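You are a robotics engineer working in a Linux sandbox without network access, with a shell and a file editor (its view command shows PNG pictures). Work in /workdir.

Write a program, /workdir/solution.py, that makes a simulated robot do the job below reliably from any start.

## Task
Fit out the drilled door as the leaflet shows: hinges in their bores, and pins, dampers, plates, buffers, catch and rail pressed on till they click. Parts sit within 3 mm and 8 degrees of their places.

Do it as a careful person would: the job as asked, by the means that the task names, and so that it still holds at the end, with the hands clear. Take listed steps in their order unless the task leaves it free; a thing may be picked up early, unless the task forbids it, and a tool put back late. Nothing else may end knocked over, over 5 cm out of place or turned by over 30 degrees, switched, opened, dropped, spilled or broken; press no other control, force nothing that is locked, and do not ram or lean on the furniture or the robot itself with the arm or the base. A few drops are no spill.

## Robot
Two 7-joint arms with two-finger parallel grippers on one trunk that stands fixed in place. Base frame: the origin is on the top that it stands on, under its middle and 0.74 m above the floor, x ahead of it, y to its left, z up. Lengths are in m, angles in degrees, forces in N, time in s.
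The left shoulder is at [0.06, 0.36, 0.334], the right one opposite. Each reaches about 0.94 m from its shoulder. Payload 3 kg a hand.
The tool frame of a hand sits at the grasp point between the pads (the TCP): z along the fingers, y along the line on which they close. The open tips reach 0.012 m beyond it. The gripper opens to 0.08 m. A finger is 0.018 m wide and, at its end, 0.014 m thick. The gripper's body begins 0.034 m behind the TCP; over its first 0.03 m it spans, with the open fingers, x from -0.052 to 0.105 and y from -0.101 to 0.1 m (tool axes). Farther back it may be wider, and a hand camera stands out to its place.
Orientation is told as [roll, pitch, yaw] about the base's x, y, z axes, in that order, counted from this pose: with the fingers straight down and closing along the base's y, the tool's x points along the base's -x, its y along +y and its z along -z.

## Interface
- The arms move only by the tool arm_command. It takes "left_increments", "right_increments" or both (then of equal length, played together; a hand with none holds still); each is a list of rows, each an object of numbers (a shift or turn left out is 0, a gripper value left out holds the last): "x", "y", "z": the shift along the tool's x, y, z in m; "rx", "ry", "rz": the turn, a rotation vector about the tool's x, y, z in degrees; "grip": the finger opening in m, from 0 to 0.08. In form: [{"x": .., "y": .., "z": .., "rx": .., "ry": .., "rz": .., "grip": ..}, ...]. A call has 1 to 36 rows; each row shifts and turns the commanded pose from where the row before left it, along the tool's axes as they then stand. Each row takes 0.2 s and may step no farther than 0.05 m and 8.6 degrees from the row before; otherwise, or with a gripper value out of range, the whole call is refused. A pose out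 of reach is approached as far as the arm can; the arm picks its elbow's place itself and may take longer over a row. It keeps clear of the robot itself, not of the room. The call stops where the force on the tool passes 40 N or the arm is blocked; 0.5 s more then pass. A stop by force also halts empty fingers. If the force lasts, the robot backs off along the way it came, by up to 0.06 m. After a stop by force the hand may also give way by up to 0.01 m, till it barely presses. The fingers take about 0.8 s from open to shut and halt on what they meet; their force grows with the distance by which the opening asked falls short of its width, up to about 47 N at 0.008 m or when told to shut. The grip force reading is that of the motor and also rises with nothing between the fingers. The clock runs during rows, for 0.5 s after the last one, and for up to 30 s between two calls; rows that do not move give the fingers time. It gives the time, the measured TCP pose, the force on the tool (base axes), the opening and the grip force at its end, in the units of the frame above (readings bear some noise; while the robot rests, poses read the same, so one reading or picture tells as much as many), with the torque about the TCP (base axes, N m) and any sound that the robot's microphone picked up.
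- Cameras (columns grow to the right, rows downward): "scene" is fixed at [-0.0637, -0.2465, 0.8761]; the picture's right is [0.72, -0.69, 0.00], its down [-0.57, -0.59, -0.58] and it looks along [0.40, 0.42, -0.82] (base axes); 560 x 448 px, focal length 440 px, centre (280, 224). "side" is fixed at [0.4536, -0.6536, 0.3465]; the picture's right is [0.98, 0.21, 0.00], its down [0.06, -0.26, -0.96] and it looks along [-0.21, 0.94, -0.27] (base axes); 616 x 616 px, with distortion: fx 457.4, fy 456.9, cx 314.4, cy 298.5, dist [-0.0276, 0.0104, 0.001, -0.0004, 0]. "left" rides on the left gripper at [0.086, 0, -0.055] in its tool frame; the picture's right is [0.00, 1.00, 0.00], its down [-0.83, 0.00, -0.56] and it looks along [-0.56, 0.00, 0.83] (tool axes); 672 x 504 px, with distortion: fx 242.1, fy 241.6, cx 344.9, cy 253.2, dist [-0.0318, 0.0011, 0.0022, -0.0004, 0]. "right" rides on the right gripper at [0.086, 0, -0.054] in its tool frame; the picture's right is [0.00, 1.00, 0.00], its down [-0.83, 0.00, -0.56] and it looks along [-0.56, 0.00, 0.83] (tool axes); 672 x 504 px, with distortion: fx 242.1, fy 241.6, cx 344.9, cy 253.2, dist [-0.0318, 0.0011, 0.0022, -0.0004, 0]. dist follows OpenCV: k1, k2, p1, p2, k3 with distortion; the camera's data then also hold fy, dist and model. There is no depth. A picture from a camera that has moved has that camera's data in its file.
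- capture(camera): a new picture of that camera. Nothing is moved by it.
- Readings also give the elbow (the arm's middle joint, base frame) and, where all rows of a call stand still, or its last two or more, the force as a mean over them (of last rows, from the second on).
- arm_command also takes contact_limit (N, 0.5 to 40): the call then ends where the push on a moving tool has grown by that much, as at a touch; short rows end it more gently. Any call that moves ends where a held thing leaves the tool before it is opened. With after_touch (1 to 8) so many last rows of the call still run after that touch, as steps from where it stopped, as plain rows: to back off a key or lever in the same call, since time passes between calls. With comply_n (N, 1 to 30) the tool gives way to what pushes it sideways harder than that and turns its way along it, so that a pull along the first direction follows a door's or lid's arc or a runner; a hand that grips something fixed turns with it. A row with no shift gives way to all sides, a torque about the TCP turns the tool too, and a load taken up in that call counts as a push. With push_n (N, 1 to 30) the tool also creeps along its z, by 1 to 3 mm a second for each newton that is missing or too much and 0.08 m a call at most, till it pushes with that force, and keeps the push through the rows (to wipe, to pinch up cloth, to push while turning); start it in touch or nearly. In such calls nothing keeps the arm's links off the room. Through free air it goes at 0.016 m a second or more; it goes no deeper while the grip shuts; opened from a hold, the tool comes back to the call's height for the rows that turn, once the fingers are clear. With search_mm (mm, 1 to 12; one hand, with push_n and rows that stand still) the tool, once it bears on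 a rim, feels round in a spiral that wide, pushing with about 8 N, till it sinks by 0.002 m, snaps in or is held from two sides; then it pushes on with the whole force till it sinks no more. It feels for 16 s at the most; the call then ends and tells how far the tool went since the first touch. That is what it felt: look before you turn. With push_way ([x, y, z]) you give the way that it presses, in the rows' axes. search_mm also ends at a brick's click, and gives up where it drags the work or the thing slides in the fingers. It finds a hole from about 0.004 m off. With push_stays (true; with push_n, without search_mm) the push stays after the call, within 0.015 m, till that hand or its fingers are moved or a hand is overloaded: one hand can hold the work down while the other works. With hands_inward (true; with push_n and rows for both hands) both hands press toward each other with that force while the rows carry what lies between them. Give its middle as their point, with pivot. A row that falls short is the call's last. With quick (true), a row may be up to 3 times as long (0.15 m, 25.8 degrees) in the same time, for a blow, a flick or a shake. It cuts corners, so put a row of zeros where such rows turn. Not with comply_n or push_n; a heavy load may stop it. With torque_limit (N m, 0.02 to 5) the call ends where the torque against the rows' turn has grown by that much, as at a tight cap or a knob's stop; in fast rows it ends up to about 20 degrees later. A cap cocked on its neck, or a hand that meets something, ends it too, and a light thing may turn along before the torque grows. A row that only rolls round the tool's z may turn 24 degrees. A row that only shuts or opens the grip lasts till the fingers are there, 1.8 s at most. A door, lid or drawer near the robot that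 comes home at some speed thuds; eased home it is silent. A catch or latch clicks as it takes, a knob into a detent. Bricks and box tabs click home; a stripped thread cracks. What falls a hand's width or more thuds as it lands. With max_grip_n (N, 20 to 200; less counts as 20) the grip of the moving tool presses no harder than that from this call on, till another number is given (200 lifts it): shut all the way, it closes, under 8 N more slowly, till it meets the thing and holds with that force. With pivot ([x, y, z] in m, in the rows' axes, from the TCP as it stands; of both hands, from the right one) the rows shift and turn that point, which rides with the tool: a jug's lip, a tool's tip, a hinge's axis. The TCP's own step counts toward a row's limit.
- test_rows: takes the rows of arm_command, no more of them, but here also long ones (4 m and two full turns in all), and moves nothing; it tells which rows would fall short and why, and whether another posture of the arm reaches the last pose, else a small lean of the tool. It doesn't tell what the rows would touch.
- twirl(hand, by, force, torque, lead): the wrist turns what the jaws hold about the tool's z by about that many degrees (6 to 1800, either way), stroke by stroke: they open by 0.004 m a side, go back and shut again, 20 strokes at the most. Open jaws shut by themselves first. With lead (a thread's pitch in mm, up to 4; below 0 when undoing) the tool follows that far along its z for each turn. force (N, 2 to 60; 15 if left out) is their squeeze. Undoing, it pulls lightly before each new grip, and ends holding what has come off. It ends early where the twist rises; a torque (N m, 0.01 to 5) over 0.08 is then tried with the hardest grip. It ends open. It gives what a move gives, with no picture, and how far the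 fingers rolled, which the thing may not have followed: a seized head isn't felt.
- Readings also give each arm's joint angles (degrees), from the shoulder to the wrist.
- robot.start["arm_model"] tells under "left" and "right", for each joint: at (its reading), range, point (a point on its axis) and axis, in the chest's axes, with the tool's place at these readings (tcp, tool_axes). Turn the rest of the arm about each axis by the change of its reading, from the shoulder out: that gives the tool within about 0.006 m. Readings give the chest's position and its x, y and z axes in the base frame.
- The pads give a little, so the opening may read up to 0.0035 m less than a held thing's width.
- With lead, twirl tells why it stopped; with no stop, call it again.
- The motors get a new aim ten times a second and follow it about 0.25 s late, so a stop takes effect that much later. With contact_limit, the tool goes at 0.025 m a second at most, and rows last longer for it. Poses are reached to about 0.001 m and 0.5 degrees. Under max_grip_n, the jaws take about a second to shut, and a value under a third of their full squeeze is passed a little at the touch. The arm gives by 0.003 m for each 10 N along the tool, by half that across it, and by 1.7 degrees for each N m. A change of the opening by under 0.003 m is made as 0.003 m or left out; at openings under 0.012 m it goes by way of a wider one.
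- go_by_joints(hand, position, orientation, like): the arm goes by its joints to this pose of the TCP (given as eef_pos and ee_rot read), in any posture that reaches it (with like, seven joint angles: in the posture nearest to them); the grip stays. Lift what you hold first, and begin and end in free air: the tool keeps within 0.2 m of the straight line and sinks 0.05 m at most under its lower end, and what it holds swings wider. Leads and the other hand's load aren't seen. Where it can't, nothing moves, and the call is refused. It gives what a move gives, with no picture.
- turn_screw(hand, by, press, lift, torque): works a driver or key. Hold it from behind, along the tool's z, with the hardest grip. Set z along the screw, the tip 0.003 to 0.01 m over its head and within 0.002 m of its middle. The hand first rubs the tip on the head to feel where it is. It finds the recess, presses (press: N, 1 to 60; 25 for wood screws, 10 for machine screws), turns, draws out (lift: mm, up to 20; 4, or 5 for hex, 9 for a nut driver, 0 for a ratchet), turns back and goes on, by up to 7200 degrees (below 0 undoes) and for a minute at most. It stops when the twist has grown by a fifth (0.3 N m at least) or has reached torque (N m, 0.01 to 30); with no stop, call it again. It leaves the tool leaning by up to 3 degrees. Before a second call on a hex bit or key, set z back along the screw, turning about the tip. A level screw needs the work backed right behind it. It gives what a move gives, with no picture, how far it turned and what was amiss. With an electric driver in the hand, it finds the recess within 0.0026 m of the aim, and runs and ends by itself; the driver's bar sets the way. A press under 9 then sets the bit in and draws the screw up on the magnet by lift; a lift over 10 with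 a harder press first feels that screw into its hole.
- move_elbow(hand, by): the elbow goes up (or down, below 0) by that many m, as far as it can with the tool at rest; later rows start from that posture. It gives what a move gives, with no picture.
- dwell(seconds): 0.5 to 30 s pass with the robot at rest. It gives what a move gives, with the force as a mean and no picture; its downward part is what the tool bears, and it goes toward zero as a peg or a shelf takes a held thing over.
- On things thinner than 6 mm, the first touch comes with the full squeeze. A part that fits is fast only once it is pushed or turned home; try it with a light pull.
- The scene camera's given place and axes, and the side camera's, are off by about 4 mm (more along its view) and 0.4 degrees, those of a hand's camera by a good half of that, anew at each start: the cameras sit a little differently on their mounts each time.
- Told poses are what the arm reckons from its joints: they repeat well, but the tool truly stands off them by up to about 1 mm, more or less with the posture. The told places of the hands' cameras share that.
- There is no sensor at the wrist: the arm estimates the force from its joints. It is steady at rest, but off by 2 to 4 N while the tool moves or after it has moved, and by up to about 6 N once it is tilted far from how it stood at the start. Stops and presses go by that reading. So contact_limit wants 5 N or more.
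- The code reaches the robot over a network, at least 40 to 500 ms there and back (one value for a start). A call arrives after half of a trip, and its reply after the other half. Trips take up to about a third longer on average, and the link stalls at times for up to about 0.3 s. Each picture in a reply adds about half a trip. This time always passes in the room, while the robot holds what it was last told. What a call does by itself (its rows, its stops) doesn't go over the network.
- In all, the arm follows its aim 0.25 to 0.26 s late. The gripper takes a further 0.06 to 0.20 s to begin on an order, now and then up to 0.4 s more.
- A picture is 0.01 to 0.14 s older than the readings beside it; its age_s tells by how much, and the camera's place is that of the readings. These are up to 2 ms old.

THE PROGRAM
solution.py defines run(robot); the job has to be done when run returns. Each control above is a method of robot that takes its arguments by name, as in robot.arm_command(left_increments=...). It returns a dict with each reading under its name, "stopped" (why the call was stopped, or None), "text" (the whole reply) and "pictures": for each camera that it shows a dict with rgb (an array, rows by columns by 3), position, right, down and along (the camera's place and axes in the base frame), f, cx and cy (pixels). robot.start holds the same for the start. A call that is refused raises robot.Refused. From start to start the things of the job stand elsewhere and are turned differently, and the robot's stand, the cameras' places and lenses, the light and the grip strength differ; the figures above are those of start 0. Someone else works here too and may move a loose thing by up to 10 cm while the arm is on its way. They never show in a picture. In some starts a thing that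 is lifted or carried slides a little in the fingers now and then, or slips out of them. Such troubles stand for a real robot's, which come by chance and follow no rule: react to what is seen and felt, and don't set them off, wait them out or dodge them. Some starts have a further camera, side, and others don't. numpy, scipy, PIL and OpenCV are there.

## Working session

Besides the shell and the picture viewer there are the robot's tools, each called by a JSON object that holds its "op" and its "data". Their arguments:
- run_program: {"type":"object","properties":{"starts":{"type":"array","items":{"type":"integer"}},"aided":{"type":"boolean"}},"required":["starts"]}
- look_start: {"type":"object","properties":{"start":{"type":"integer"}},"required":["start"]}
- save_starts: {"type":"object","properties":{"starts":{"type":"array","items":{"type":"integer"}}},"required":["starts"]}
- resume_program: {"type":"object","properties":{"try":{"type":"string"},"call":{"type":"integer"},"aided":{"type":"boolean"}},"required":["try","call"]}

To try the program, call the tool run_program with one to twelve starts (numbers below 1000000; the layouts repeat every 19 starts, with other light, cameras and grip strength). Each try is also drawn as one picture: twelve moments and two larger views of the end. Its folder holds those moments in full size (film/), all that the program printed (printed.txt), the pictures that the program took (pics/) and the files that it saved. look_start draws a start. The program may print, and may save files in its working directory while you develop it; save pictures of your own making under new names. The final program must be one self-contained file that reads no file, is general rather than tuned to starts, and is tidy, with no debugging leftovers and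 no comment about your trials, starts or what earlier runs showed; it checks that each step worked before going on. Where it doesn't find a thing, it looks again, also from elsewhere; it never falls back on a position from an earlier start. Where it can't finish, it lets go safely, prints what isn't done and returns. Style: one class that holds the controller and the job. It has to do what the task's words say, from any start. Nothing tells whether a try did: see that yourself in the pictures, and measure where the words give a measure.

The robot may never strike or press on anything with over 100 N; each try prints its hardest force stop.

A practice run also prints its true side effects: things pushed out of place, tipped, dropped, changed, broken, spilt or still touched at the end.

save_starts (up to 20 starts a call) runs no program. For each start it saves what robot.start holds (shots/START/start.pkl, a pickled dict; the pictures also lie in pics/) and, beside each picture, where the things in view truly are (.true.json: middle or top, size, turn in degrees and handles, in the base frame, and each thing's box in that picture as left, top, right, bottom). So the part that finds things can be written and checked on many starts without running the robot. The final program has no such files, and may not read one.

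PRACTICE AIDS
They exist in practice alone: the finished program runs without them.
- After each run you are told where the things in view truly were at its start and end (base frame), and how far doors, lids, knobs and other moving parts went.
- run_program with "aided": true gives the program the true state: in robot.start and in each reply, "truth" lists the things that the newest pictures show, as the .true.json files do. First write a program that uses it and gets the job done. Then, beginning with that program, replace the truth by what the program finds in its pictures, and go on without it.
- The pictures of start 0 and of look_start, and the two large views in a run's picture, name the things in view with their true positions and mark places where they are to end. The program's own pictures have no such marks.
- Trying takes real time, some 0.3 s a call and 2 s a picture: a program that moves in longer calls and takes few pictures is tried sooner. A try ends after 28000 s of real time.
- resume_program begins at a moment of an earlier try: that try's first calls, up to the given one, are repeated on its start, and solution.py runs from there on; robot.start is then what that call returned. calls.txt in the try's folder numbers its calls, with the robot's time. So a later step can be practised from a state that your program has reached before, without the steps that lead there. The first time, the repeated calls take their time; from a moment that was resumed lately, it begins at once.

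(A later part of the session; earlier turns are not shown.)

```bash
cd /workdir/dev/src; sed -n 1,420p d_ctl.py
```

```text
from c_vis import *

# ---------------------------------------------------------------- the controller and the job

STAND_OFF, HOVER = 35, 14
SIDEWAYS_GIVE = 0.15


def ceiling(height):
    """The space under a height, for the arms to keep out of while it is not known what stands there."""
    return box(0, 900, -1000, 1000, 0, height)


def tilt(poses):
    """How far the tools point away from straight down."""
    return np.degrees(np.arccos(np.clip(-poses[..., 2, 2], -1, 1)))


def crowding(gap, least, scale):
    """The cost of coming this close to something."""
    return np.where(gap > least, 3 * np.exp((least - np.maximum(gap, least)) / scale), np.inf)


def centre(thing):
    return put(thing.pose, thing.shape.middle)


def solids_of(thing):
    return place(thing.pose, thing.shape.solids)


def gap_between(one, other):
    return clearance(solids_of(one), solids_of(other))


class DoorFitter:
    def __init__(self, robot):
        self.robot = robot
        self.random = np.random.default_rng(0)
        self.arms, self.fixed = [], [TABLE, *TRUNK]
        for name, model in robot.start["arm_model"].items():
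            sign = np.sign(model["axis"][0][2])
            shoulder = 1000 * np.add(robot.start["chest position"], model["point"][1])
            self.arms.append(Record(name=name, signs=np.array([sign, 1] * 3 + [sign]), limits=np.array(model["range"]),
                                    shoulder=shoulder, side=np.sign(shoulder[1]), correction=np.eye(4), load=None,
                                    parked=np.array([-45, -30, 0, 141, 0, 69, 0.0]), refused=[], balks=0))
            foot = shift(shoulder * [1, 1, 0])
            self.fixed += [cylinder(66, 0, 280, foot), cylinder(98, 0, 150, foot), box(-160, -40, -95, 95, 0, 120, foot)]
        self.unknown = ceiling(290)
        self.board = self.door = self.leaflet = None
        self.parts, self.mislaid, self.doubts = [], [], []
        self.seats = [Record(shape=form, pose=pose, part=None, done=False, steps=0, misses=0) for form, pose in SEATS]
        self.door_in_doubt = False
        self.clicks = self.snags = 0
        self.note(robot.start)

    # ------------------------------------------------------------ what is where

    def things(self, *but):
        return [thing for thing in (self.board, self.door, self.leaflet, *self.parts)
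                if thing and not any(thing is one for one in but)]

    def scenery(self, *but):
        return np.concatenate([self.fixed] + [solids_of(thing) for thing in self.things(*but)])

    def supports(self):
        return np.concatenate([[TABLE], solids_of(self.board), solids_of(self.door)])

    def other(self, arm):
        return self.arms[arm is self.arms[0]]

    def body(self, arm):
        upper, lower, _ = arm_solids(arm, arm.joints)
        return np.concatenate([upper, lower, place(arm.pose, hand_solids(arm.opening))])

    def add_part(self, form, pose, score):
        self.parts.append(Record(shape=form, pose=pose, rating=score, seat=None, tries=0, moves=0))
        self.log("found", form.name, centre(self.parts[-1]), score)
        return self.parts[-1]

    def relocate(self, thing, pose):
        for part in self.parts if thing is self.door else ():
            if part.seat:
                part.pose = pose @ inv(thing.pose) @ part.pose
        thing.pose = pose

    def lose(self, part):
        """Forgets a part and marks the place for a new look."""
        self.parts = [one for one in self.parts if one is not part]
        self.mislaid.append(centre(part) * [1, 1, 0])
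        self.unseat(part)

    def unseat(self, part):
        if part.seat:
            part.seat.part, part.seat.done, part.seat = None, False, None

    def note(self, reply):
        for arm in self.arms:
            roll, pitch, yaw = reply[arm.name + "_ee_rot"]
            pose = (shift(1000 * np.array(reply[arm.name + "_eef_pos"]))
                    @ turn(Z, yaw) @ turn(Y, pitch) @ turn(X, roll) @ DOWN)
            if arm.load:
                arm.load.pose = pose @ inv(arm.pose) @ arm.load.pose
            arm.pose = pose
            arm.joints = np.array(reply[arm.name + "_joint angles"])
            arm.opening = 1000 * reply[arm.name + "_finger_gap"]
            arm.force = np.array(reply[arm.name + "_contact_force"])
        self.clicks += sum(row.count("snap") + row.count("click") for row in reply["text"].splitlines()
                           if row.startswith("heard"))
        for arm in self.arms:
            if arm.load and arm.opening < 1.5:
                part, arm.load = arm.load, None
                self.lose(part)
                raise Setback("the %s has slipped away" % part.shape.name)
        return reply

    # ------------------------------------------------------------ moving

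    def command(self, arm, rows, **options):
        return self.note(self.robot.arm_command(**{arm.name + "_increments": rows}, **options))

    def glide(self, arm, goal, step=15, **options):
        """Moves the tool in a straight line; tells whether the move ran to its end."""
        change = inv(arm.pose) @ goal
        spin = turn_vector(change)
        count = int(max(norm(change[:3, 3]) / step, norm(spin) / 6)) + 1
        rows = [dict(zip(("x", "y", "z", "rx", "ry", "rz"),
                         np.r_[put(turn(spin, -i / count), change[:3, 3]) / 1000 / count, spin / count].tolist()))
                for i in range(count)]
        return not self.command(arm, rows, **options)["stopped"]

    def shun(self, arm, joints):
        """Notes a posture that the arm will not take."""
        arm.refused = arm.refused[-5:] + [joints]

    def steer(self, arm, goal):
        """Brings the tool precisely to a pose close by, through free air."""
        for tolerance in 0.4, 0.6, 0.8:
            self.glide(arm, goal)
            if norm((arm.pose - goal)[:2, 3]) < tolerance:
                return
        if norm((arm.pose - goal)[:3, 3]) > 2:
            self.shun(arm, arm.joints)
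            raise Setback("the hand does not get where it should")

    def lift(self, arm, height):
        if height > 0:
            self.glide(arm, at(z=height) @ arm.pose)

    def grip(self, arm, opening):
        self.command(arm, [{"grip": float(min(opening, 80)) / 1000}])

    def spread(self, arm):
        """Opens the fingers out of the camera's view, well above the table."""
        if arm.opening < 70 and not arm.load:
            self.lift(arm, 115 - arm.pose[2, 3])
            self.grip(arm, 80)

    def carried(self, arm):
        """The solids of the hand and its load, in the tool's frame."""
        load = [place(inv(arm.pose) @ arm.load.pose, arm.load.shape.solids)] if arm.load else []
        return np.concatenate([hand_solids(arm.opening), *load])

    def gateway(self, arm, pose, like, rise=0):
        """Where a free, straight way up from a tool pose leaves the low space, and the joint angles there."""
        carried = self.carried(arm)
        if not rise and not 0 < -clearance(place(pose, carried), self.unknown) < 150:
            return pose, None
        slants = np.vstack([Z, unit(Z / 10 - pose[:3, 2]), (turn(Z, np.arange(0, 360, 45)) @ turn(Y, 20))[:, :3, 2],
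                            unit(Z + self.random.uniform(-1, 1, (60, 3)) * [1, 1, 0])])
        spins = self.random.normal(0, 14, slants.shape) * (np.arange(len(slants)) >= 10)[:, None]
        depth = -clearance(place(pose @ turn(spins), carried), self.unknown)
        moves = slants * (np.clip(depth, rise, 160)[:, None] + 4) / np.maximum(slants[:, 2:], 0.55)
        trails = shift(np.linspace(0, moves, 9, axis=1)) @ pose @ turn(np.linspace(0, spins, 9, axis=1))
        gaps = clearance(place(trails, carried), [*self.scenery(arm.load), *self.body(self.other(arm))])
        joints, cost = best_postures(arm, trails[:, -1], like, pull=0.03)
        cost += (3 * np.exp(-gaps[:, 1:].min(1) / 4) + 3 * np.exp(-gaps[:, -1] / 8) + 5 * (1 - slants[:, 2])
                 + norm(spins, axis=1) / 12 + spins.any(1))
        return trails[cost.argmin(), -1], joints[cost.argmin()] if np.isfinite(cost.min()) else None

    def room(self, arm, joints):
        """The clearance of the arm and its load at each of these joint angles: from things and from the unknown."""
        upper, lower, tool = arm_solids(arm, joints)
        lower, partner = np.concatenate([lower, place(tool, self.carried(arm))], 1), self.body(self.other(arm))
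        known = clearance(lower, np.concatenate([self.scenery(arm.load), partner]))
        return np.array([np.minimum(known, clearance(upper, [*partner, *TRUNK]) + 8), clearance(lower, self.unknown)])

    def passable(self, arm, start, end):
        """Whether the direct way keeps well clear of things, and leaves and enters the low space steeply."""
        joints = np.linspace(start, end, int(abs(end - start).max() / 1.5) + 4)
        if any(abs(joints[3:] - refused).max(1).min() < min(8, abs(start - refused).max()) for refused in arm.refused):
            return False
        if arm.balks < 2 and slackness(joints).min() < min(slackness(start) - 2, slackness(end) - 2, 17):
            return False
        spots, room = arm_frames(arm, joints)[-1][:, :2, 3], self.room(arm, joints)
        needed = [room[:, [i]] + [norm(joints - joints[i], axis=1) / 2, 2 * norm(spots - spots[i], axis=1) - 30]
                  for i in (0, -1)]
        return (room > np.minimum(np.minimum(*needed), [[20 - 4 * arm.balks], [0]]) - 1.5).all()

    def route(self, arm, goal):
        """Joint angles to pass through on a free and low way to the goal, or None."""
        if self.passable(arm, arm.joints, goal):
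            return [goal]
        ends = np.array([arm.joints, goal])
        tools = arm_frames(arm, ends)[-1]
        raised = combine(shift(np.outer([25, 50, 80, 120, 200], Z)), tools)
        backed = (tools @ shift(np.outer([40, 100], -Z))[:, None]).reshape(-1, 4, 4)
        spots = self.random.uniform([250, -350, 120], [480, 350, 400], (60, 3)) + arm.shoulder * Y / 2
        aloft = shift(spots) @ turn(Z, self.random.uniform(-150, 150, 60)) @ DOWN
        between = np.linspace(*ends, 7)[1:-1].repeat(8, 0) + self.random.normal(0, 8, (40, 7))
        arched = arm_frames(arm, between)[-1]
        arched[:, 2, 3] = np.maximum(arched[:, 2, 3], self.random.uniform(130, 330, 40))
        nodes, cost = best_postures(arm, np.concatenate([raised, backed, aloft, arched]),
                                    np.concatenate([np.tile(ends, (37, 1)), between]), pull=0.05)
        nodes = nodes[np.isfinite(cost) & (slackness(nodes) > 17)]
        bent = np.concatenate([nodes[:10], np.linspace(*ends, 9)])
        bent = bent[(bent[:, 5] < 20) & (abs(bent[:, 4]) > 60)]
        bent[:, 5] = 20
        nodes = np.concatenate([nodes, bent])
        nodes = np.concatenate([ends, nodes[(self.room(arm, nodes).T > [10, 0]).all(1)]])
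        toll = np.minimum(10 * strain_of(arm, nodes), 200) + arm_frames(arm, nodes)[-1][:, 2, 3] / (4 if arm.load else 20)
        queue, reached = [(0, 0, [0])], set()
        while queue:
            _, spent, path = heapq.heappop(queue)
            if path[-1] in reached or len(path) > 1 and not self.passable(arm, *nodes[path[-2:]]):
                continue
            if path[-1] == 1:
                return list(nodes[path[1:]])
            reached.add(path[-1])
            for i in set(range(len(nodes))) - reached if len(path) < 6 else ():
                total = spent + norm(nodes[i] - nodes[path[-1]]) + toll[i] * (i != 1)
                heapq.heappush(queue, (total + norm(nodes[i] - goal), total, path + [i]))

    def swing(self, arm, goal):
        """Goes straight to these joint angles in short legs; tells whether it arrived."""
        for joints in np.linspace(arm.joints, goal, int(abs(goal - arm.joints)[:6].max() / 55) + 2)[1:]:
            tool = arm_frames(arm, joints)[-1]
            angles = Rotation.from_matrix((tool @ DOWN)[:3, :3]).as_euler("xyz", degrees=True)
            try:
                reply = self.note(self.robot.go_by_joints(hand=arm.name, position=(tool[:3, 3] / 1000).tolist(),
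                                                          orientation=angles.tolist(), like=joints.tolist()))
            except self.robot.Refused:
                self.shun(arm, joints)
                return False
            if reply["stopped"] or abs(arm.joints - joints).max() > 40:
                return False
        return True

    def travel(self, arm, goal):
        """Goes to these joint angles round all that is known; tells whether it arrived."""
        way_out, joints = self.gateway(arm, arm.pose, arm.joints, rise=50 * (arm.balks == 3 and arm.pose[2, 3] < 360))
        if joints is not None:
            self.glide(arm, way_out, step=20)
        route = self.route(arm, goal)
        arrived = bool(route) and all(self.swing(arm, joints) for joints in route)
        arm.balks = 0 if arrived else arm.balks % 3 + 1
        return arrived

    def go_above(self, arm, pose, like=None):
        """Goes to where the straight way down to a pose begins; tells whether any of that way is left."""
        for _ in range(3):
            joints, cost = best_postures(arm, pose[None], *((arm.joints, 0) if like is None else (like, 0.1)))
            entry = self.gateway(arm, pose, joints[0])[1]
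            if np.isfinite(cost[0]) and self.travel(arm, joints[0] if entry is None else entry):
                return entry is not None
        raise Setback("no free way for the %s arm" % arm.name)

    def go_to(self, arm, pose, like=None):
        if self.go_above(arm, pose, like) and not self.glide(arm, pose):
            raise Setback("the %s hand is stopped on its way" % arm.name)

    def go_near(self, arm, pose, like):
        """Goes straight to a pose if that is a short, free way, and else through the open space."""
        change = inv(arm.pose) @ pose
        trail = arm.pose @ shift(np.linspace(0, change[:3, 3], 12)) @ turn(np.linspace(0, turn_vector(change), 12))
        gaps = clearance(place(trail, self.carried(arm)), self.scenery(arm.load))
        if norm(change[:3, 3]) > 110 or abs(like - arm.joints).max() > 50 or gaps.min() < min(gaps[0], gaps[-1], 6) - 1:
            self.go_to(arm, pose, like)
        else:
            self.glide(arm, pose)

    def park(self, arm):
        if abs(arm.joints - arm.parked).max() > 10:
            self.go_to(arm, arm_frames(arm, arm.parked)[-1], arm.parked)

    def make_room(self, arm):
        """Parks the other arm; if this one bars its way, this one goes first."""
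        try:
            self.park(self.other(arm))
        except Setback:
            self.park(arm)
            self.park(self.other(arm))

    # ------------------------------------------------------------ looking

    def capture(self, arm):
        picture = self.robot.capture(camera=arm.name)["pictures"][arm.name]
        own = self.body(arm)
        own = own[norm(own[:, :3, 3] - put(arm.pose, CAMERA[:3, 3]), axis=1) > 50]
        return make_view(picture, arm.correction, np.concatenate([own, self.body(self.other(arm))]))

    def observe(self, arm, points, distance, count, target=None):
        """Takes pictures that show the points from about that distance and from different sides."""
        screens = np.concatenate([self.scenery(target), self.body(self.other(arm))])
        views, draw, size = [], self.random.uniform, 300
        while len(views) < count and size < 3000:
            tools = turn(Z, draw(-180, 180, size)) @ DOWN @ turn(Y, draw(-25, 45, size)) @ turn(X, draw(-20, 20, size))
            bearing = unit(np.c_[draw(-0.5, 0.5, size), draw(-0.45, 0.1, size), np.ones(size)])
            aim = put(CAMERA, bearing * distance * draw(0.9, 1.1 + size / 3000, (size, 1)))
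            tools = shift(self.random.choice(points, size)) @ tools @ shift(-aim)
            hands = place(tools, hand_solids(arm.opening))
            tools = tools[(clearance(hands, screens) >= 20) & (clearance(hands, self.unknown) > 2)]
            joints, cost = best_postures(arm, tools, arm.joints, pull=0.008)
            local = put(inv(tools @ CAMERA), points)
            worth = (abs(local[..., 0]) < 1.1 * local[..., 2]) & (abs(local[..., 1] / local[..., 2] + 0.35) < 0.55)
            worth = worth * np.minimum(1, distance / norm(local, axis=2)) ** 2
            eyes = (tools @ CAMERA)[:, None, :3, 3] + 0 * points
            for view in views:
                alike = (unit(eyes - points) * unit(view.pose[:3, 3] - points)).sum(2)
                near = np.minimum(1, distance / norm(view.pose[:3, 3] - points, axis=1)) ** 2
                worth *= 1 - in_sight(view, points, screens) * near * (0.4 + 0.55 * np.exp(4 * (alike - 1)))
            for i in np.nonzero(np.isfinite(cost))[0]:
                worth[i] *= ~blocked(points, eyes[i], screens)
            cost -= 3 * np.log(worth.mean(1) + 1e-9)
            order = np.argsort(cost)[:40]
            order = order[cost[order] < 40]
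            if any(self.travel(arm, joints[i]) for i in order[self.room(arm, joints[order])[0] > 12][:4]):
                views.append(self.capture(arm))
            else:
                size *= 3
        if not views:
            raise Setback("no place to look from")
        return views

    def close_views(self, arm, part, count):
        """Pictures of a part from near by, without the edges of other things."""
        views = self.observe(arm, centre(part) + grid(6, 6, 6).reshape(-1, 3)[::2] + 3 * Z, 150, count, part)
        return [self.single_out(part, view) for view in views]

    def single_out(self, part, view):
        """The view without the edges of other things, but for those of fitted parts that the part sits on."""
        bearers = [one for one in self.parts if one.seat and gap_between(one, part) < 2]
        return without(view, self.things(part, *bearers), self.scenery())

    def refit(self, thing, views, slack=(3, 3, 0.3, 0.02, 0.02, 1), sigmas=(4, 3, 2, 1.5, 1, 0.8), frame=None):
        """Corrects a thing's pose by these views; tells whether they agree that it is there."""
        pose, matched, visible = fit(thing.shape, thing.pose, views, self.scenery(thing), slack, sigmas, frame)
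        self.log("refit", thing.shape.name, (pose - thing.pose)[:3, 3], turn_vector(pose @ inv(thing.pose)), matched, visible)
        if matched < (0.45 if thing is self.door else 0.3) * (visible - 20):
            return False
        self.relocate(thing, pose)
        return True

    def find_workplace(self):
        """Finds the board, the door and the leaflet from above."""
        for arm in self.arms:
            self.lift(arm, 350 - arm.pose[2, 3])
        views = []
        for x, y in ((330, 150), (390, 0), (360, 300)):
            for arm in self.arms:
                self.make_room(arm)
                self.go_to(arm, at(x, y * arm.side, 380) @ DOWN)
                views.append(self.capture(arm))
            board = locate(BOARD, at(310, 0, 9), (72, 336), views, ())
            door = locate(DOOR, board[0] @ at(z=18), (48, 48), views, ())
            leaflet = locate(LEAFLET, board[0] @ at(170, 0, -9), (72, 120), views, ())
            self.log("workplace", [(pose[:3, 3], turn_vector(pose)[2].round(1), round(share, 2)) for pose, share in (board, door, leaflet)])
            if min(board[1], door[1], leaflet[1]) > 0.3:
                self.board, self.door, self.leaflet = (Record(shape=form, pose=found[0]) for form, found in (
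                    (BOARD, board), (DOOR, door), (LEAFLET, leaflet)))
                self.unknown = ceiling(88)
                self.fixed += [box(-400, 600, 650 * side, 1100 * side, -9, 150, board[0]) for side in (1, -1)]
                return
        raise Setback("the door is not to be seen")

    def calibrate(self, arm):
        """Learns how the camera sits on the hand, by turning the hand above the door."""
        self.make_room(arm)
        poses = combine(self.door.pose, shift(grid(20, 90, 20) + 105 * Z), turn(Z, np.arange(0, 360, 45)), DOWN)
        joints, cost = best_postures(arm, poses, arm.joints, pull=0)
        turns = np.repeat(joints[np.argsort(cost)[:60], None], 4, 1)
        turns[..., 6] = arm.limits[6].mean() + np.array([-130, -45, 45, 130])
        room = self.room(arm, turns.reshape(-1, 7))[0].reshape(-1, 4)
        views = [self.capture(arm) for joints in turns[(room > 15).sum(1).argmax()]
                 if self.room(arm, joints[None])[0, 0] > 15 and self.travel(arm, joints)]
        pose, matched, visible = fit(DOOR, self.door.pose, views, self.scenery(self.door), (20, 20, 0.001, 0.2, 0.2, 5),
                                     (6, 5, 4, 3, 2, 1.5, 1, 1, 0.8, 0.8), calibrate=True)
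        if len(views) < 3 or matched < 0.4 * visible:
            raise Setback("the %s camera cannot be calibrated" % arm.name)
        arm.correction = inv(views[0].told) @ views[0].pose
        self.door.pose = shift(pose[:3, 3]) @ turn(Z, turn_vector(pose)[2])
        self.log("calibrated", len(views), matched / visible, pose[:3, 3], turn_vector(pose), arm.correction[:3, 3], turn_vector(arm.correction) * 10)

    def survey(self, arm, middle, reach, count):
        """Looks over an area afresh and notes the loose parts in it."""
        self.make_room(arm)
        self.spread(arm)
        points = grid(*reach, 3) + middle
        points[..., 2] = floor(points.reshape(-1, 3), self.supports()).reshape(points.shape[:2]) + 7
        ground = clearance(place(shift(points), [cylinder(1, 0, 1)]),
                           [*self.fixed[1:], *solids_of(self.leaflet)], 8.0) > 6
        views = self.observe(arm, points[::14, ::14][ground[::14, ::14]] + 15 * Z, 250, count)
        for thing in self.board, self.door, self.leaflet:
            self.refit(thing, views, (3, 3, 0.001, 0.001, 0.001, 1))
        self.parts = [part for part in self.parts
                      if part.seat or (abs(centre(part) - middle)[:2] > np.subtract(reach, 15)).any()]
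        if not any(part.shape is RAIL for part in self.parts):
            self.find_rail(views, points[8::16, 8::16][ground[8::16, 8::16]])
        screens = self.scenery()
        views = [without(view, self.things(), screens) for view in views]
        for rated, form, pose in discover(points, ground, views, self.supports(), screens):
            if all(clearance(place(pose, form.solids), solids_of(part)) > -1 for part in self.parts):
                self.add_part(form, pose, rated)

    def find_rail(self, views, spots):
        """Looks for the rail in its rack, and else lying about the spots."""
        rail = self.add_part(RAIL, self.board.pose @ at(0, -315, 5) @ turn(Z, 90), 0)
        if self.refit(rail, views, (1, 1, 0.5, 1, 1, 0.5)):
            return
        self.parts.pop()
```

```bash
cd /workdir/dev/src; sed -n 420,740p d_ctl.py
```

```text
        self.parts.pop()
        screens = self.scenery()
        views = [without(view, self.things(), screens) for view in views]
        readings = [reading for spot in spots if (best := clearest(views, spot, screens, 2))
                    for reading in recognise([RAIL], spot, best, self.supports(), screens, 32, coarse=4)]
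        readings = [self.scan_rail(pose, clearest(views, put(pose, RAIL.middle), screens, 4) or views, screens)
                    for _, _, pose in sorted(readings, key=lambda reading: -reading[0])[:4]]
        rated, pose = max(readings, key=lambda reading: reading[0], default=(0, None))
        if rated > 1.5 * RAIL.evidence:
            self.add_part(RAIL, settled(RAIL, pose), rated)

    def scan_rail(self, guess, views, screens):
        frame = shift(put(guess, RAIL.middle)) @ turn(Z, np.degrees(np.arctan2(guess[1, 1], guess[0, 1])))
        return scan(RAIL, guess, frame, (4, 4, 1.5, 4, 2, 3), views, screens, self.random)

    def survey_table(self):
        for arm in self.arms:
            self.survey(arm, put(self.board.pose, [15, 275 * arm.side, 0]), (315, 300), 7)

    def handiest(self, spot):
        """The arm that is best placed to look at a spot; after setbacks, at times the other one."""
        arm = min(self.arms, key=lambda arm: abs(norm((spot - arm.shoulder)[:2]) - 450))
        return self.other(arm) if self.snags % 4 == 3 else arm

    def look_round(self):
        """Looks afresh at the place from which a part has gone."""
        spot = self.mislaid[-1]
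        self.survey(self.handiest(spot), spot, (140, 140), 4)
        self.doubts.append(self.mislaid.pop())

    def find_door(self, arm):
        """Finds the door again from above."""
        self.make_room(arm)
        views = self.observe(arm, put(self.door.pose, grid(110, 170, 55).reshape(-1, 3) + 2 * Z), 260, 3)
        if not self.refit(self.door, views, (5, 5, 0.001, 0.001, 0.001, 2)):
            pose, share = locate(DOOR, self.door.pose, (120, 120), views, ())
            if share < 0.3:
                raise Setback("the door is not to be seen")
            self.relocate(self.door, pose)
        self.door_in_doubt = False
        for seat in self.seats:
            if seat.shape is HINGE and seat.part and not self.pinned(seat):
                self.check_hinge(seat.part, views)

    def pinned(self, cup):
        return any(seat.part and seat.shape is PIN and norm((seat.pose - cup.pose)[:3, 3]) < 40 for seat in self.seats)

    def check_hinge(self, part, views):
        """A hinge that has turned or risen in its bore counts as loose again."""
        poses = combine(part.pose, shift(np.outer([0, 5, 10], Z)), turn(Z, np.arange(-30, 31, 5)))
        scores = sweep(HINGE, poses, np.zeros((1, 3)), views, self.scenery(part), 2)
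        pose = fit(HINGE, poses[scores.argmax()], views, self.scenery(part), (1, 1, 2, 3, 3, 5))[0]
        error = inv(part.pose) @ pose
        self.log("hinge off by", error[:3, 3], turn_vector(error))
        if error[2, 3] > 3 or abs(turn_vector(error)[2]) > 4:
            part.pose = pose
            self.unseat(part)

    def examine(self, part):
        """What the thing at a part's place is and how it lies, seen from close by; None if there is nothing."""
        arm = self.handiest(centre(part))
        self.make_room(arm)
        self.spread(arm)
        views, form = self.close_views(arm, part, 3), part.shape
        if form is RAIL:
            rated, pose = self.scan_rail(part.pose, views, self.scenery(part))
        else:
            rated, form, pose = recognise(SMALL_PARTS, centre(part), views, self.supports(), self.scenery(part),
                                          hints=[(form, part.pose), (form, part.pose @ form.flip)])[0]
        self.log("inspect", part.shape.name, form.name, rated, pose[2, 2], put(pose, form.middle))
        if rated > form.evidence:
            return rated, form, settled(form, pose, Z / 2 + part.pose[:3, 2] * (part.shape is form))

    def inspect(self, part):
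        """Makes sure of a loose part before it is taken."""
        reading = self.examine(part)
        if not reading:
            self.lose(part)
            raise Setback("the %s is not where it was" % part.shape.name)
        expected = part.shape
        part.rating, part.shape, part.pose = reading
        if part.shape is not expected:
            raise Setback("that is no %s" % expected.name)

    # ------------------------------------------------------------ planning

    def ways(self, arm, poses, grasps, part, rise, least=0.4, pull=0):
        """For each grasp, the easiest of the part's poses to use it at: cost, pose and joint angles.

        The hand has to be free to rise by so much and to back off along its fingers.
        """
        obstacles = self.scenery(part)
        tools, which = combine(poses, grasps["pose"]), np.tile(np.arange(len(grasps)), len(poses))
        alive = np.nonzero((tilt(tools) < 50) & (abs(tools[:, 2, 1]) < (0.6 if arm.load else 0.45)))[0]
        hands = hands_of(grasps)
        snug = clearance(place(tools[alive], hands[which[alive]]), obstacles, 4.0)
        alive, snug = alive[snug > least], snug[snug > least]
        tools, which = tools[alive], which[alive]
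        gap = np.min([clearance(place(moved, hands[which]), obstacles, 7.0) for moved in (
            at(z=4) @ tools, at(z=rise / 2) @ tools, at(z=rise) @ tools, tools @ at(z=-STAND_OFF / 2),
            tools @ at(z=-STAND_OFF))], 0)
        joints, strain = best_postures(arm, tools, arm.joints, pull)
        strain += blocked(tools[:, :3, 3] + 2 * Z, (tools @ at(z=-STAND_OFF / 2) @ CAMERA)[:, :3, 3], obstacles)
        partner = grown(arm_solids(self.other(arm), self.other(arm).parked)[0], 9)
        limbs = np.concatenate([arm_solids(arm, joints)[1], place(tools, PALM[-1:])], 1)
        strain += crowding(np.minimum(clearance(limbs, [*obstacles, *partner], 40.0),
                                      clearance(place(at(z=50), limbs), partner, 40.0)), 5, 10)
        found = Record(cost=np.full((len(poses), len(grasps)), np.inf), joints=np.zeros((len(poses), len(grasps), 7)))
        found.joints.reshape(-1, 7)[alive] = joints
        found.cost.flat[alive] = (grasps["cost"][which] + (tilt(tools) / 35) ** 2 + crowding(gap, least, 1.5) + strain
                                  + crowding(snug, least, 1) / 2 + self.random.uniform(0, self.snags, len(alive)))
        best = found.cost.argmin(0), np.arange(len(grasps))
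        return Record(cost=found.cost[best], poses=poses[best[0]], joints=found.joints[best])

    def target(self, seat):
        return self.door.pose @ seat.pose

    def fitting_costs(self, arm, part, seat):
        """How hard it is to fit the part with each of its grasps."""
        form = part.shape
        cost, fitting = np.full(len(form.grasps), np.inf), form.grasps["use"] == FITTING
        if form is seat.shape:
            cost[fitting] = self.ways(arm, self.target(seat) @ form.symmetry, form.grasps[fitting], part,
                                      form.travel + HOVER).cost
        return cost

    def meeting(self, giver, part, grasp, onward):
        """How to pass a part held by this grasp to the other hand, given the onward costs of that hand's grasps."""
        form, taker, draw = part.shape, self.other(giver), self.random.integers
        choices = np.repeat(np.argsort(onward)[:80], len(form.symmetry))
        choices = self.random.permutation(choices[np.isfinite(onward[choices])])[:500]
        takes = form.grasps[choices]
        takes["pose"] = form.symmetry[draw(len(form.symmetry), size=len(takes))] @ takes["pose"]
        hands = hands_of(takes, 4)
        giving = place(grasp["pose"], hand_solids(grasp["width"]))
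        leaving = place(grasp["pose"] @ shift([0 * Z, -15 * Z]), hand_solids(grasp["width"] + SPREAD)).reshape(-1, 4, 4)
        gap = np.minimum(clearance(place(takes["pose"] @ at(z=-15), hands), giving, 8.0),
                         clearance(place(takes["pose"], hands), [*giving, *leaving], 8.0))
        cost = onward[choices] + crowding(gap, 1.2, 2)
        if not np.isfinite(cost).any():
            return Record(cost=np.inf)
        k = self.random.choice(np.argsort(cost)[:min(25, np.isfinite(cost).sum())], 4000)
        spots = self.random.uniform([230, -120, 110], [400, 120, 220], (4000, 3))
        poses = shift(spots) @ turn(Rotation.random(4000, self.random).as_rotvec(degrees=True))
        gives, gets = poses @ grasp["pose"], poses @ takes["pose"][k]
        cost = (cost[k] + (tilt(gives) / 70) ** 2 + (tilt(gets) / 70) ** 2 + spots[:, 2] / 200
                + giver.side * (gives[:, 1, 2] - gets[:, 1, 2]) + 1.5)
        i = np.argsort(cost)[:400]
        (give_joints, give_strain), (get_joints, get_strain) = (
            best_postures(arm, tools[i], arm.joints, pull=0) for arm, tools in ((giver, gives), (taker, gets)))
        cost, plans = cost[i] + give_strain + get_strain, [Record(cost=np.inf)]
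        for j in np.argsort(cost)[:min(40, np.isfinite(cost).sum())]:
            limbs = [np.concatenate(arm_solids(arm, joints[j])[:2]) for arm, joints in ((giver, give_joints), (taker, get_joints))]
            palms = [place(tools[i[j]], PALM) for tools in (gives, gets)]
            gap = min(clearance(limbs[0], [*limbs[1], *palms[1]], 60.0), clearance(limbs[1], palms[0], 60.0),
                      clearance(np.concatenate([limbs[0][3:], limbs[1][3:], *palms]), self.scenery(part), 60.0),
                      clearance(np.concatenate(palms), self.unknown, 60.0) + 25)
            plans.append(Record(cost=cost[j] + crowding(gap, 20, 15), pose=poses[i[j]], grasp=takes[k[i[j]]],
                                give_joints=give_joints[j], get_joints=get_joints[j]))
        return min(plans, key=lambda plan: plan.cost)

    def drags(self, part):
        """Plans to draw or roll a part under the fingertips to where there is more room round it."""
        edges, obstacles = put(part.pose, part.shape.edges[:, :3]), self.scenery(part)
        top = edges[edges[:, 2] > edges[:, 2].max() - 1].mean(0)
        pulls, below = put(turn(Z, np.arange(0, 360, 10)), [30 * X])[:, 0], floor(top[None], self.supports())
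        moved = place(shift(0.5 * pulls + 3 * Z) @ part.pose, part.shape.solids)
        leeway = (clearance(moved, self.fixed[1:], 120.0) / 2 - abs(pulls @ part.pose[:3, 2]) * (part.shape.shaft > 0) / 10
                  + clearance(moved, [solid for solid in obstacles if solid[2, 3] + solid[3, 2] > below + 1], 25.0))
        plans, left = [], leeway + self.random.uniform(0, 1 + 3 * self.doubt(part), len(pulls))
        for _ in range(3):
            i = left.argmax()
            left[pulls @ pulls[i] > 0.9 * 30 ** 2] = -np.inf
            trails = inv(part.pose) @ strokes(top + Z, pulls[i], obstacles, self.random)
            lengths = norm(trails[-1] - trails[0], axis=(1, 2))
            for arm in self.arms:
                ways = [self.ways(arm, part.pose[None], listed(poses, 0, 0, 0), part, 30) for poses in trails]
                cost = np.max([way.cost for way in ways], 0) - lengths / 10 + (leeway.max() - leeway[i]) / 2
                j = cost.argmin()
                plans.append(Record(cost=cost[j] + 34 - 4 * part.tries + 2 * self.doubt(part), arm=arm, use=DRAGGING,
                                    grasp=listed(trails[0], 0, 0, 0)[j], joints=ways[0].joints[j],
                                    pull=lengths[j] * unit(pulls[i])))
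        return plans

    def plan(self, part, seat):
        """Which arm takes a loose part and how: to fit it, to pass it on, or to bring it into the open."""
        form, plans = part.shape, []
        onward = {arm.name: self.fitting_costs(arm, part, seat) for arm in self.arms}

        def picks(arm, poses, grasps):
            ways = self.ways(arm, poses, grasps, part, 60)
            grasps = grasps.copy()
            grasps["pose"] = inv(part.pose) @ ways.poses @ grasps["pose"]
            return ways.cost, grasps, ways.joints

        def consider(i, use, rest):
            plans.append(Record(cost=cost[i] + rest, arm=arm, grasp=grasps[i], use=use, joints=joints[i]))

        for arm in self.arms:
            cost, grasps, joints = picks(arm, part.pose @ form.symmetry, form.grasps)
            direct = (cost + onward[arm.name]).argmin()
            consider(direct, FITTING, onward[arm.name][direct])
            consider(cost.argmin(), MOVING, 17 + 10 * part.moves)
            left, theirs = cost.copy(), onward[self.other(arm).name]
            left[grasps["use"] == FITTING] += 2
            for _ in range(8):
                i = left.argmin()
                if left[i] + theirs.min() + 5 < min(plan.cost for plan in plans):
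                    consider(i, PASSING, 2 + self.meeting(arm, part, grasps[i], theirs).cost)
                left += 2 * (norm(form.grasps["pose"] - form.grasps["pose"][i], axis=(1, 2)) < 8)
                left[i] = np.inf
        for good_enough in 20, 27, 34:
            if min(plan.cost for plan in plans) > good_enough:
                tight = tight_grasps(form, part.pose, self.scenery(part), self.random)
                for arm in self.arms:
                    cost, grasps, joints = picks(arm, part.pose[None], tight)
                    consider(cost.argmin(), MOVING, 18 + 10 * part.moves)
        if min(plan.cost for plan in plans) > 35 - 4 * part.tries:
            plans += self.drags(part)
        self.log("plans", form.name, [(p.arm.name[0], "MPFD"[p.use], round(float(p.cost), 1)) for p in plans if p.cost < 99])
        best = min(plans, key=lambda plan: plan.cost)
        if not np.isfinite(best.cost):
            raise Setback("no way to take the %s" % form.name)
        return best

    # ------------------------------------------------------------ handling

    def held(self, arm):
        """The grasp by which the arm holds its load now."""
        grasp = np.array([arm.grasp])
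        grasp["pose"] = inv(arm.load.pose) @ arm.pose
        return grasp

    def approach(self, arm, part, grasp, joints):
        """Brings the open fingers to a part, after a last look at it; gives by what pose they miss it."""
        hold = grasp["pose"]
        self.grip(arm, grasp["opening"])
        self.go_to(arm, part.pose @ hold @ at(z=-STAND_OFF), joints)
        before = centre(part)
        view = self.single_out(part, self.capture(arm))
        seen = self.refit(part, [view], (0.5, 0.5, 0.3, 0.3, 0.3, 1), (3, 2, 1.5, 1, 0.8))
        if not seen or norm(centre(part) - before) > 3.5:
            raise Setback("the %s has been moved" % part.shape.name)
        self.steer(arm, part.pose @ hold @ at(z=-14))
        self.glide(arm, part.pose @ hold @ at(z=0 if grasp["width"] else 5), step=2, contact_limit=6)
        self.log("reached", (inv(part.pose @ hold) @ arm.pose)[:3, 3], turn_vector(inv(part.pose @ hold) @ arm.pose))
        return inv(part.pose @ hold) @ arm.pose

    def take(self, arm, part, grasp, joints):
        """Closes the fingers on a part."""
        miss = self.approach(arm, part, grasp, joints)
        if norm(miss[:3, 3]) < 3.5:
            self.grip(arm, 0)
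        error = arm.opening - grasp["width"] + 0.5
        if error > 2 or error < (0.4 * -grasp["width"] - 2 if grasp["use"] == MOVING else -3):
            self.withdraw(arm, grasp["opening"])
            raise Setback("the fingers do not close on the %s" % part.shape.name)
        part.pose = arm.pose @ inv(grasp["pose"] @ shift(miss[:3, 3] * [1, 0, 1]) @ turn(turn_vector(miss) * Y))
        arm.load, arm.grasp = part, grasp

    def withdraw(self, arm, opening=None):
        """Lets go and backs off."""
        arm.load = None
        self.grip(arm, opening or arm.opening + SPREAD + 0.5)
        self.glide(arm, arm.pose @ at(z=-STAND_OFF), step=12)

    def drag(self, arm, part, plan):
        """Draws or rolls a part along under the shut fingertips."""
        self.approach(arm, part, plan.grasp, plan.joints)
        self.glide(arm, shift(plan.pull) @ arm.pose, step=1.2, push_n=8, push_way=(-arm.pose[2, :3]).tolist())
        self.glide(arm, arm.pose @ at(z=-STAND_OFF), step=8)
        self.lose(part)

    def doubt(self, part):
        """How often a part has been lost sight of at this part's place."""
        return sum(norm((centre(part) - spot)[:2]) < 8 for spot in self.doubts)

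    def choose(self, seat):
        """The loose part to take next: one that bars the seat, else one well seen, not hemmed in, or on the door."""
        home = Record(shape=seat.shape, pose=self.target(seat))
        loose = [part for part in self.parts if not part.seat]
        loose = ([part for part in loose if gap_between(part, home) < 8]
                 or [part for part in loose if part.shape is seat.shape])

        def promise(part):
            near = [norm(centre(one) - centre(part)) for one in loose]
            on_door = (abs(put(inv(self.door.pose), centre(part)))[:2] < [110, 180]).all()
            return (min(part.rating / part.shape.radius, 3) - part.tries - self.doubt(part)
                    - np.exp(-np.divide(near, 25)).sum() + 2 * on_door)

        return max(loose, key=promise, default=None)

    def fetch(self, seat):
        """Picks up a part for the seat."""
        part = self.choose(seat)
        if not part or part.tries > 3:
            self.survey_table()
            raise Setback("no %s within reach" % seat.shape.name)
        try:
            self.inspect(part)
            self.compare(part)
            plan = self.plan(part, seat)
            self.make_room(plan.arm)
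            if plan.use == DRAGGING:
                return self.drag(plan.arm, part, plan)
            self.take(plan.arm, part, plan.grasp, plan.joints)
        except Setback:
            part.tries += 1
            raise
        part.next = plan.use
        self.glide(plan.arm, at(z=max(30, part.shape.travel + 8)) @ plan.arm.pose, step=5)

    def place_load(self, arm, views, leeway):
        """Finds how the load sits between the pads; tells whether the views show it. One view can only confirm it."""
        part, screens = arm.load, self.scenery(arm.load)
        if part.shape is RAIL:
            return self.place_rail(arm, views)
        form = HELD_PLATE if part.shape is PLATE else part.shape
        pinch, angles = arm.pose @ at(z=5), np.arange(-24, 25, 6)
        poses = pinch @ turn(Y, angles) @ inv(pinch) @ part.pose
        shifts = grid(9, 9, 1.5).reshape(-1, 3) @ arm.pose[:3, [0, 2, 1]].T
```

```bash
cd /workdir/dev/src; sed -n 740,1040p d_ctl.py
```

```text
        shifts = grid(9, 9, 1.5).reshape(-1, 3) @ arm.pose[:3, [0, 2, 1]].T
        scores = sweep(form, poses, shifts, views, screens, 1.5) - 0.15 * abs(angles)[:, None] - 0.5 * norm(shifts, axis=1)
        i, j = np.unravel_index(scores.argmax(), scores.shape)
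        fits = [fit(form, pose, views, screens, leeway, frame=pinch)[0]
                for pose in (part.pose, shift(shifts[j]) @ poses[i], part.pose @ form.flip)]
        ratings = np.array([rating(form, pose, views, screens) for pose in fits]) - [0, 4, 12 + 100 * (form is HELD_PLATE)]
        self.log("load", form.name, len(views), ratings, shifts[j], angles[i], (fits[ratings.argmax()] - part.pose)[:3, 3], turn_vector(fits[ratings.argmax()] @ inv(part.pose)))
        best = fits[ratings.argmax()]
        stray = norm(put(best, form.edges[:, :3]) - put(fits[0], form.edges[:, :3]), axis=1).max()
        seen = ratings.max() > form.evidence * 2 / 3 and (len(views) > 1 or stray < 2.5)
        if seen:
            part.pose = best
        return seen

    def place_rail(self, arm, views):
        """Finds how the rail sits between the pads, in which its round bar also rolls."""
        part, along = arm.load, put(inv(arm.load.pose), arm.pose[:3, 3])[1]
        if len(views) == 1 and abs(along) < 15:
            frame, spread = part.pose @ at(0, along, 45), (0.3, 2, 1, 2, 5, 0.5)
        elif len(views) == 1:
            return False
        else:
            frame, spread = arm.pose @ at(z=5), (3, 2, 3, 5, 5, 5)
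        rated, pose = scan(RAIL, part.pose, frame, spread, views, self.scenery(part), self.random, toll=5)
        self.log("load rail", len(views), rated, (inv(frame) @ pose @ inv(part.pose) @ frame)[:3, 3], turn_vector(inv(frame) @ pose @ inv(part.pose) @ frame))
        if rated > RAIL.evidence:
            part.pose = pose
        return rated > RAIL.evidence

    def sight_load(self, arm):
        """Finds the load by the camera of the hand that holds it."""
        return self.place_load(arm, [self.single_out(arm.load, self.capture(arm))], (0.5, 0.2, 0.5, 0.5, 1.5, 0.5))

    def sight_load_across(self, arm):
        """Finds the load by the camera of the other hand."""
        viewer = self.other(arm)
        self.spread(viewer)
        if not self.place_load(arm, self.close_views(viewer, arm.load, 2), (2, 2, 2, 1.5, 2.5, 1.5)):
            raise Setback("the %s is not seen between the fingers" % arm.load.shape.name)

    def hold_out(self, arm):
        """Holds the load out toward the other hand, where nothing hides it."""
        poses = at(330, 50 * arm.side, 170) @ turn(X, -45 * arm.side) @ turn(Z, self.random.uniform(-180, 180, 6)) @ DOWN
        joints, cost = best_postures(arm, poses, arm.joints)
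        self.go_to(arm, poses[cost.argmin()], joints[cost.argmin()])

    def hand_over(self, giver, seat):
        """Passes the load to the other hand."""
        part, taker = giver.load, self.other(giver)
        self.sight_load(giver)
        onward = self.fitting_costs(taker, part, seat)
        plan = self.meeting(giver, part, self.held(giver)[0], onward)
        if not np.isfinite(plan.cost):
            raise Setback("the hands cannot meet")
        self.make_room(giver)
        self.go_to(giver, plan.pose @ inv(part.pose) @ giver.pose, plan.give_joints)
        self.sight_load_across(giver)
        hand = place(part.pose @ plan.grasp["pose"], hand_solids(plan.grasp["opening"]))
        if clearance(hand, place(giver.pose, hand_solids(giver.opening))) < 0:
            raise Setback("the %s has slid in the fingers" % part.shape.name)
        self.take(taker, part, plan.grasp, plan.get_joints)
        part.next = FITTING
        self.withdraw(giver)

    def put_down(self, arm):
        """Lays the load on a free place of the door, where both hands can get at it."""
        part, form = arm.load, arm.load.shape
        self.make_room(arm)
        spots = put(self.door.pose, [[x, y, 0] for x in (25, -55) for y in (0, 30, -30, 110, -110)])
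        free = clearance(place(shift(spots), [cylinder(form.radius, 1, 30)]), self.scenery(part, self.door, self.board), 40.0)
        spot = spots[(free - np.arange(len(spots)) + self.random.uniform(0, 5 * (part.moves + self.snags), len(spots))).argmax()]
        rests = [poses for poses in resting_poses(form, spot, self.supports()) if poses[0, 2, 3] > spot[2] - 1]
        way = self.ways(arm, at(z=1.5) @ combine(np.concatenate(rests), form.symmetry), self.held(arm), part, 40, -1.5)
        if not np.isfinite(way.cost[0]):
            raise Setback("no place to lay the %s" % form.name)
        goal = way.poses[0] @ inv(part.pose) @ arm.pose
        self.go_to(arm, at(z=14) @ goal, way.joints[0])
        if not self.glide(arm, at(z=-6) @ goal, step=1, contact_limit=5):
            self.lift(arm, 0.6)
        part.moves, part.tries = part.moves + 1, 0
        self.withdraw(arm)

    # ------------------------------------------------------------ fitting

    def push(self, arm, force):
        """Pushes straight down, easing off what presses sideways, till a click is heard or the tool sinks no more."""
        clicks, idle, ease = self.clicks, arm.force, 0 * Z
        for attempt in range(6):
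            before = arm.pose[2, 3]
            rows = [dict(zip("xyz", (ease @ arm.pose[:3, :3] / 2000).tolist()))] * 2 + [{}] * 6
            self.command(arm, rows, push_n=force, push_way=(-arm.pose[2, :3]).tolist())
            ease = SIDEWAYS_GIVE * (arm.force - idle) * [1, 1, 0]
            if self.clicks > clicks or before - arm.pose[2, 3] < 1 and (norm(ease) < 0.7 or attempt > 1):
                return

    def sight_door(self, arm):
        """Corrects the door's pose for this posture of the arm; gives the view."""
        view = self.capture(arm)
        if not self.refit(self.door, [view], (3, 3, 1, 0.02, 0.02, 1)):
            self.door_in_doubt = True
            raise Setback("the door has been moved")
        return view

    def hold_over(self, arm, seat, aside):
        """Brings the load precisely over its seat, or by so much aside."""
        part, form = arm.load, seat.shape
        self.make_room(arm)
        way = self.ways(arm, self.target(seat) @ form.symmetry, self.held(arm), part, form.travel + HOVER, -1)
        if not np.isfinite(way.cost[0]):
            part.next = PASSING
            raise Setback("the %s cannot be fitted as it is held" % form.name)
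        turned = inv(self.target(seat)) @ way.poses[0]

        def above(height):
            return shift(aside + (form.travel + height) * Z) @ self.target(seat) @ turned @ inv(part.pose) @ arm.pose

        self.go_above(arm, above(HOVER), way.joints[0])
        if (not self.sight_load(arm) or self.snags % 4 == 2) and self.snags % 4 != 3:
            if self.snags:
                self.hold_out(arm)
            self.sight_load_across(arm)
            self.sight_load(arm)
            self.make_room(arm)
        if not np.isfinite(self.ways(arm, self.target(seat) @ turned[None], self.held(arm), part, HOVER, -2).cost[0]):
            raise Setback("the %s has slid in the fingers" % form.name)
        self.compare(part)
        self.go_near(arm, above(HOVER), way.joints[0])
        view = self.sight_door(arm)
        if form is RAIL or not self.refit(part, [view], (0.3, 0.1, 0.3, 0.3, 1, 0.3), (2, 1.5, 1, 0.8), arm.pose @ at(z=5)):
            self.sight_load(arm)
        self.compare(part)
        self.steer(arm, above(5))

    def insert(self, arm, seat):
        """Sets the load on its seat, pushes it in and lets go. After a miss it aims a little aside."""
        part, form = arm.load, seat.shape
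        aside = put(turn(Z, 137 * seat.misses), min(0.7 * seat.misses, 1.5) * X)
        self.hold_over(arm, seat, aside)
        clicks = self.clicks

        def higher(height):
            return (part.pose - self.target(seat))[2, 3] > height and self.clicks == clicks

        rim = form.travel - 3.5
        self.glide(arm, shift((self.target(seat) - part.pose)[:3, 3] + aside - 2 * Z) @ arm.pose, step=2, contact_limit=8)
        self.log("height", (part.pose - self.target(seat))[2, 3], "of", form.travel)
        if form.shaft and higher(4 if form is RAIL else rim):
            self.push(arm, 14)
        if form not in (HINGE, RAIL) and higher(rim):
            self.command(arm, [{}] * 3, push_n=12, search_mm=4, push_way=(-arm.pose[2, :3]).tolist())
            self.log("searched", (part.pose - self.target(seat))[2, 3], (part.pose - self.target(seat))[:2, 3])
        if higher(1.5 if form is HINGE else -3) and not higher(4 if form is RAIL else rim):
            self.push(arm, 12 if form is HINGE else 26)
        self.log("pushed", (part.pose - self.target(seat))[2, 3], (part.pose - self.target(seat))[:2, 3], self.clicks - clicks)
        error = (part.pose - self.target(seat))[:3, 3]
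        if self.clicks == clicks and (error[2] < -3 or higher(3 if form in (HINGE, RAIL) else form.travel - 5)):
            self.lift(arm, form.travel + HOVER - error[2])
            self.door_in_doubt = True
            seat.misses += 1
            raise Setback("the %s does not go in" % form.name)
        self.withdraw(arm)
        part.seat, seat.part, part.pose = seat, part, self.target(seat)
        seat.done = form is HINGE or self.clicks > clicks
        self.sight_door(arm)
        self.compare(part)
        self.log("SEATED", form.name, seat.done)

    def press(self, seat):
        """Presses a part that sits on its seat with the fingertips till it clicks."""
        part, form = seat.part, seat.shape
        ways = [self.ways(arm, part.pose @ form.symmetry, form.presses, part, 30, pull=0.015) for arm in self.arms]
        arm, way = min(zip(self.arms, ways), key=lambda pair: pair[1].cost.min())
        i, clicks = way.cost.argmin(), self.clicks
        if not np.isfinite(way.cost[i]):
            raise Setback("no way to press the %s" % form.name)
        relative = inv(part.pose) @ way.poses[i] @ form.presses["pose"][i]
        self.make_room(arm)
        self.grip(arm, form.presses["opening"][i])
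        self.go_near(arm, at(z=max(form.travel, 20) + 5) @ part.pose @ relative, way.joints[i])
        self.sight_door(arm)
        home = part.pose @ relative
        self.steer(arm, at(z=max(form.travel, 12) + 2) @ home)
        missing = self.glide(arm, at(z=-6) @ home, step=2, contact_limit=7) and self.clicks == clicks
        for force in 18, 30:
            if not missing and self.clicks == clicks:
                self.push(arm, force)
        if not missing and self.clicks == clicks:
            self.glide(arm, at(z=-8) @ arm.pose, step=1)
        height = (arm.pose - home)[2, 3]
        self.lift(arm, max(form.travel, 30))
        self.log("PRESSED", form.name, height, self.clicks - clicks, missing)
        seat.done = self.clicks > clicks
        if missing:
            self.lose(part)
        elif not seat.done:
            self.review(seat, height)
        if not seat.done:
            raise Setback("the %s does not click" % form.name)

    def review(self, seat, height):
        """Looks at a part that does not click at this height; unless it sits as it should, it counts as loose again."""
        part, home = seat.part, self.target(seat)
        part.pose = at(z=max(height, 0)) @ home
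        _, form, pose = self.examine(part) or (0, part.shape, part.pose)
        square = form is seat.shape and pose[2, 2] > 0.9 and norm(put(pose - home, form.middle)[:2]) < 4
        if form is PLATE and height < 3:
            pose = pose @ form.flip
        elif square and (height < 3 or form is not RAIL and self.snags < 2):
            part.pose, seat.done = home, height < 3 and self.snags > 1
            return
        part.shape, part.pose = form, pose
        self.unseat(part)

    # ------------------------------------------------------------ the job

    def holder(self):
        return next((arm for arm in self.arms if arm.load), None)

    def advance(self, seat):
        """Does the next thing that brings a part home to the seat."""
        arm = self.holder()
        if self.door_in_doubt:
            self.find_door(arm or self.handiest(centre(self.door)))
        elif self.mislaid and not arm:
            self.look_round()
        else:
            if seat.part:
                self.press(seat)
            elif not arm:
                self.fetch(seat)
            elif arm.load.shape is not seat.shape:
                self.put_down(arm)
            elif arm.load.next == FITTING:
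                self.insert(arm, seat)
            elif arm.load.next == PASSING:
                self.hand_over(arm, seat)
            else:
                self.put_down(arm)
            self.snags = 0

    def fill_seats(self):
        """Works on the seats in their order, and changes the approach when setbacks recur."""
        while seat := next((seat for seat in self.seats if not seat.done), None):
            seat.steps += 1
            if seat.steps > 45 or self.snags > 15:
                raise Setback("the %s cannot be brought home" % seat.shape.name)
            try:
                self.advance(seat)
            except Setback as reason:
                self.snags += 1
                self.log("SETBACK", reason)
                if self.holder() and self.snags % 4 == 0:
                    part = self.holder().load
                    part.next = PASSING if part.next == MOVING else MOVING
            self.checkpoint()

    def persist(self, action, *arguments):
        for tries_left in 2, 1, 0:
            try:
                return action(*arguments)
            except Setback:
                if not tries_left:
                    raise

    def let_go(self, arm):
        """Lays down what the hand still holds, or at least lowers it till it bears."""
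        try:
            self.persist(self.put_down, arm)
        except Setback:
            if arm.load:
                self.glide(arm, at(z=-min(arm.pose[2, 3], 170)) @ arm.pose, step=5, contact_limit=6)
                self.withdraw(arm)

    def run(self):
        try:
            self.persist(self.find_workplace)
            for arm in self.arms:
                self.persist(self.calibrate, arm)
            self.persist(self.survey_table)
            self.checkpoint()
            self.fill_seats()
        except (Setback, self.robot.Refused) as reason:
            print("Stopped:", reason)
        self.finish()

    def finish(self):
        for action, arm in product((self.let_go, self.park), self.arms):
            try:
                if arm.load or action == self.park:
                    self.persist(action, arm)
            except (Setback, self.robot.Refused) as reason:
                print("While clearing the hands:", reason)
        missing = [seat.shape.name for seat in self.seats if not seat.done]
        print("Not fitted: " + ", ".join(missing) if missing else "The door is fitted out.")


def run(robot):
    DoorFitter(robot).run()
```

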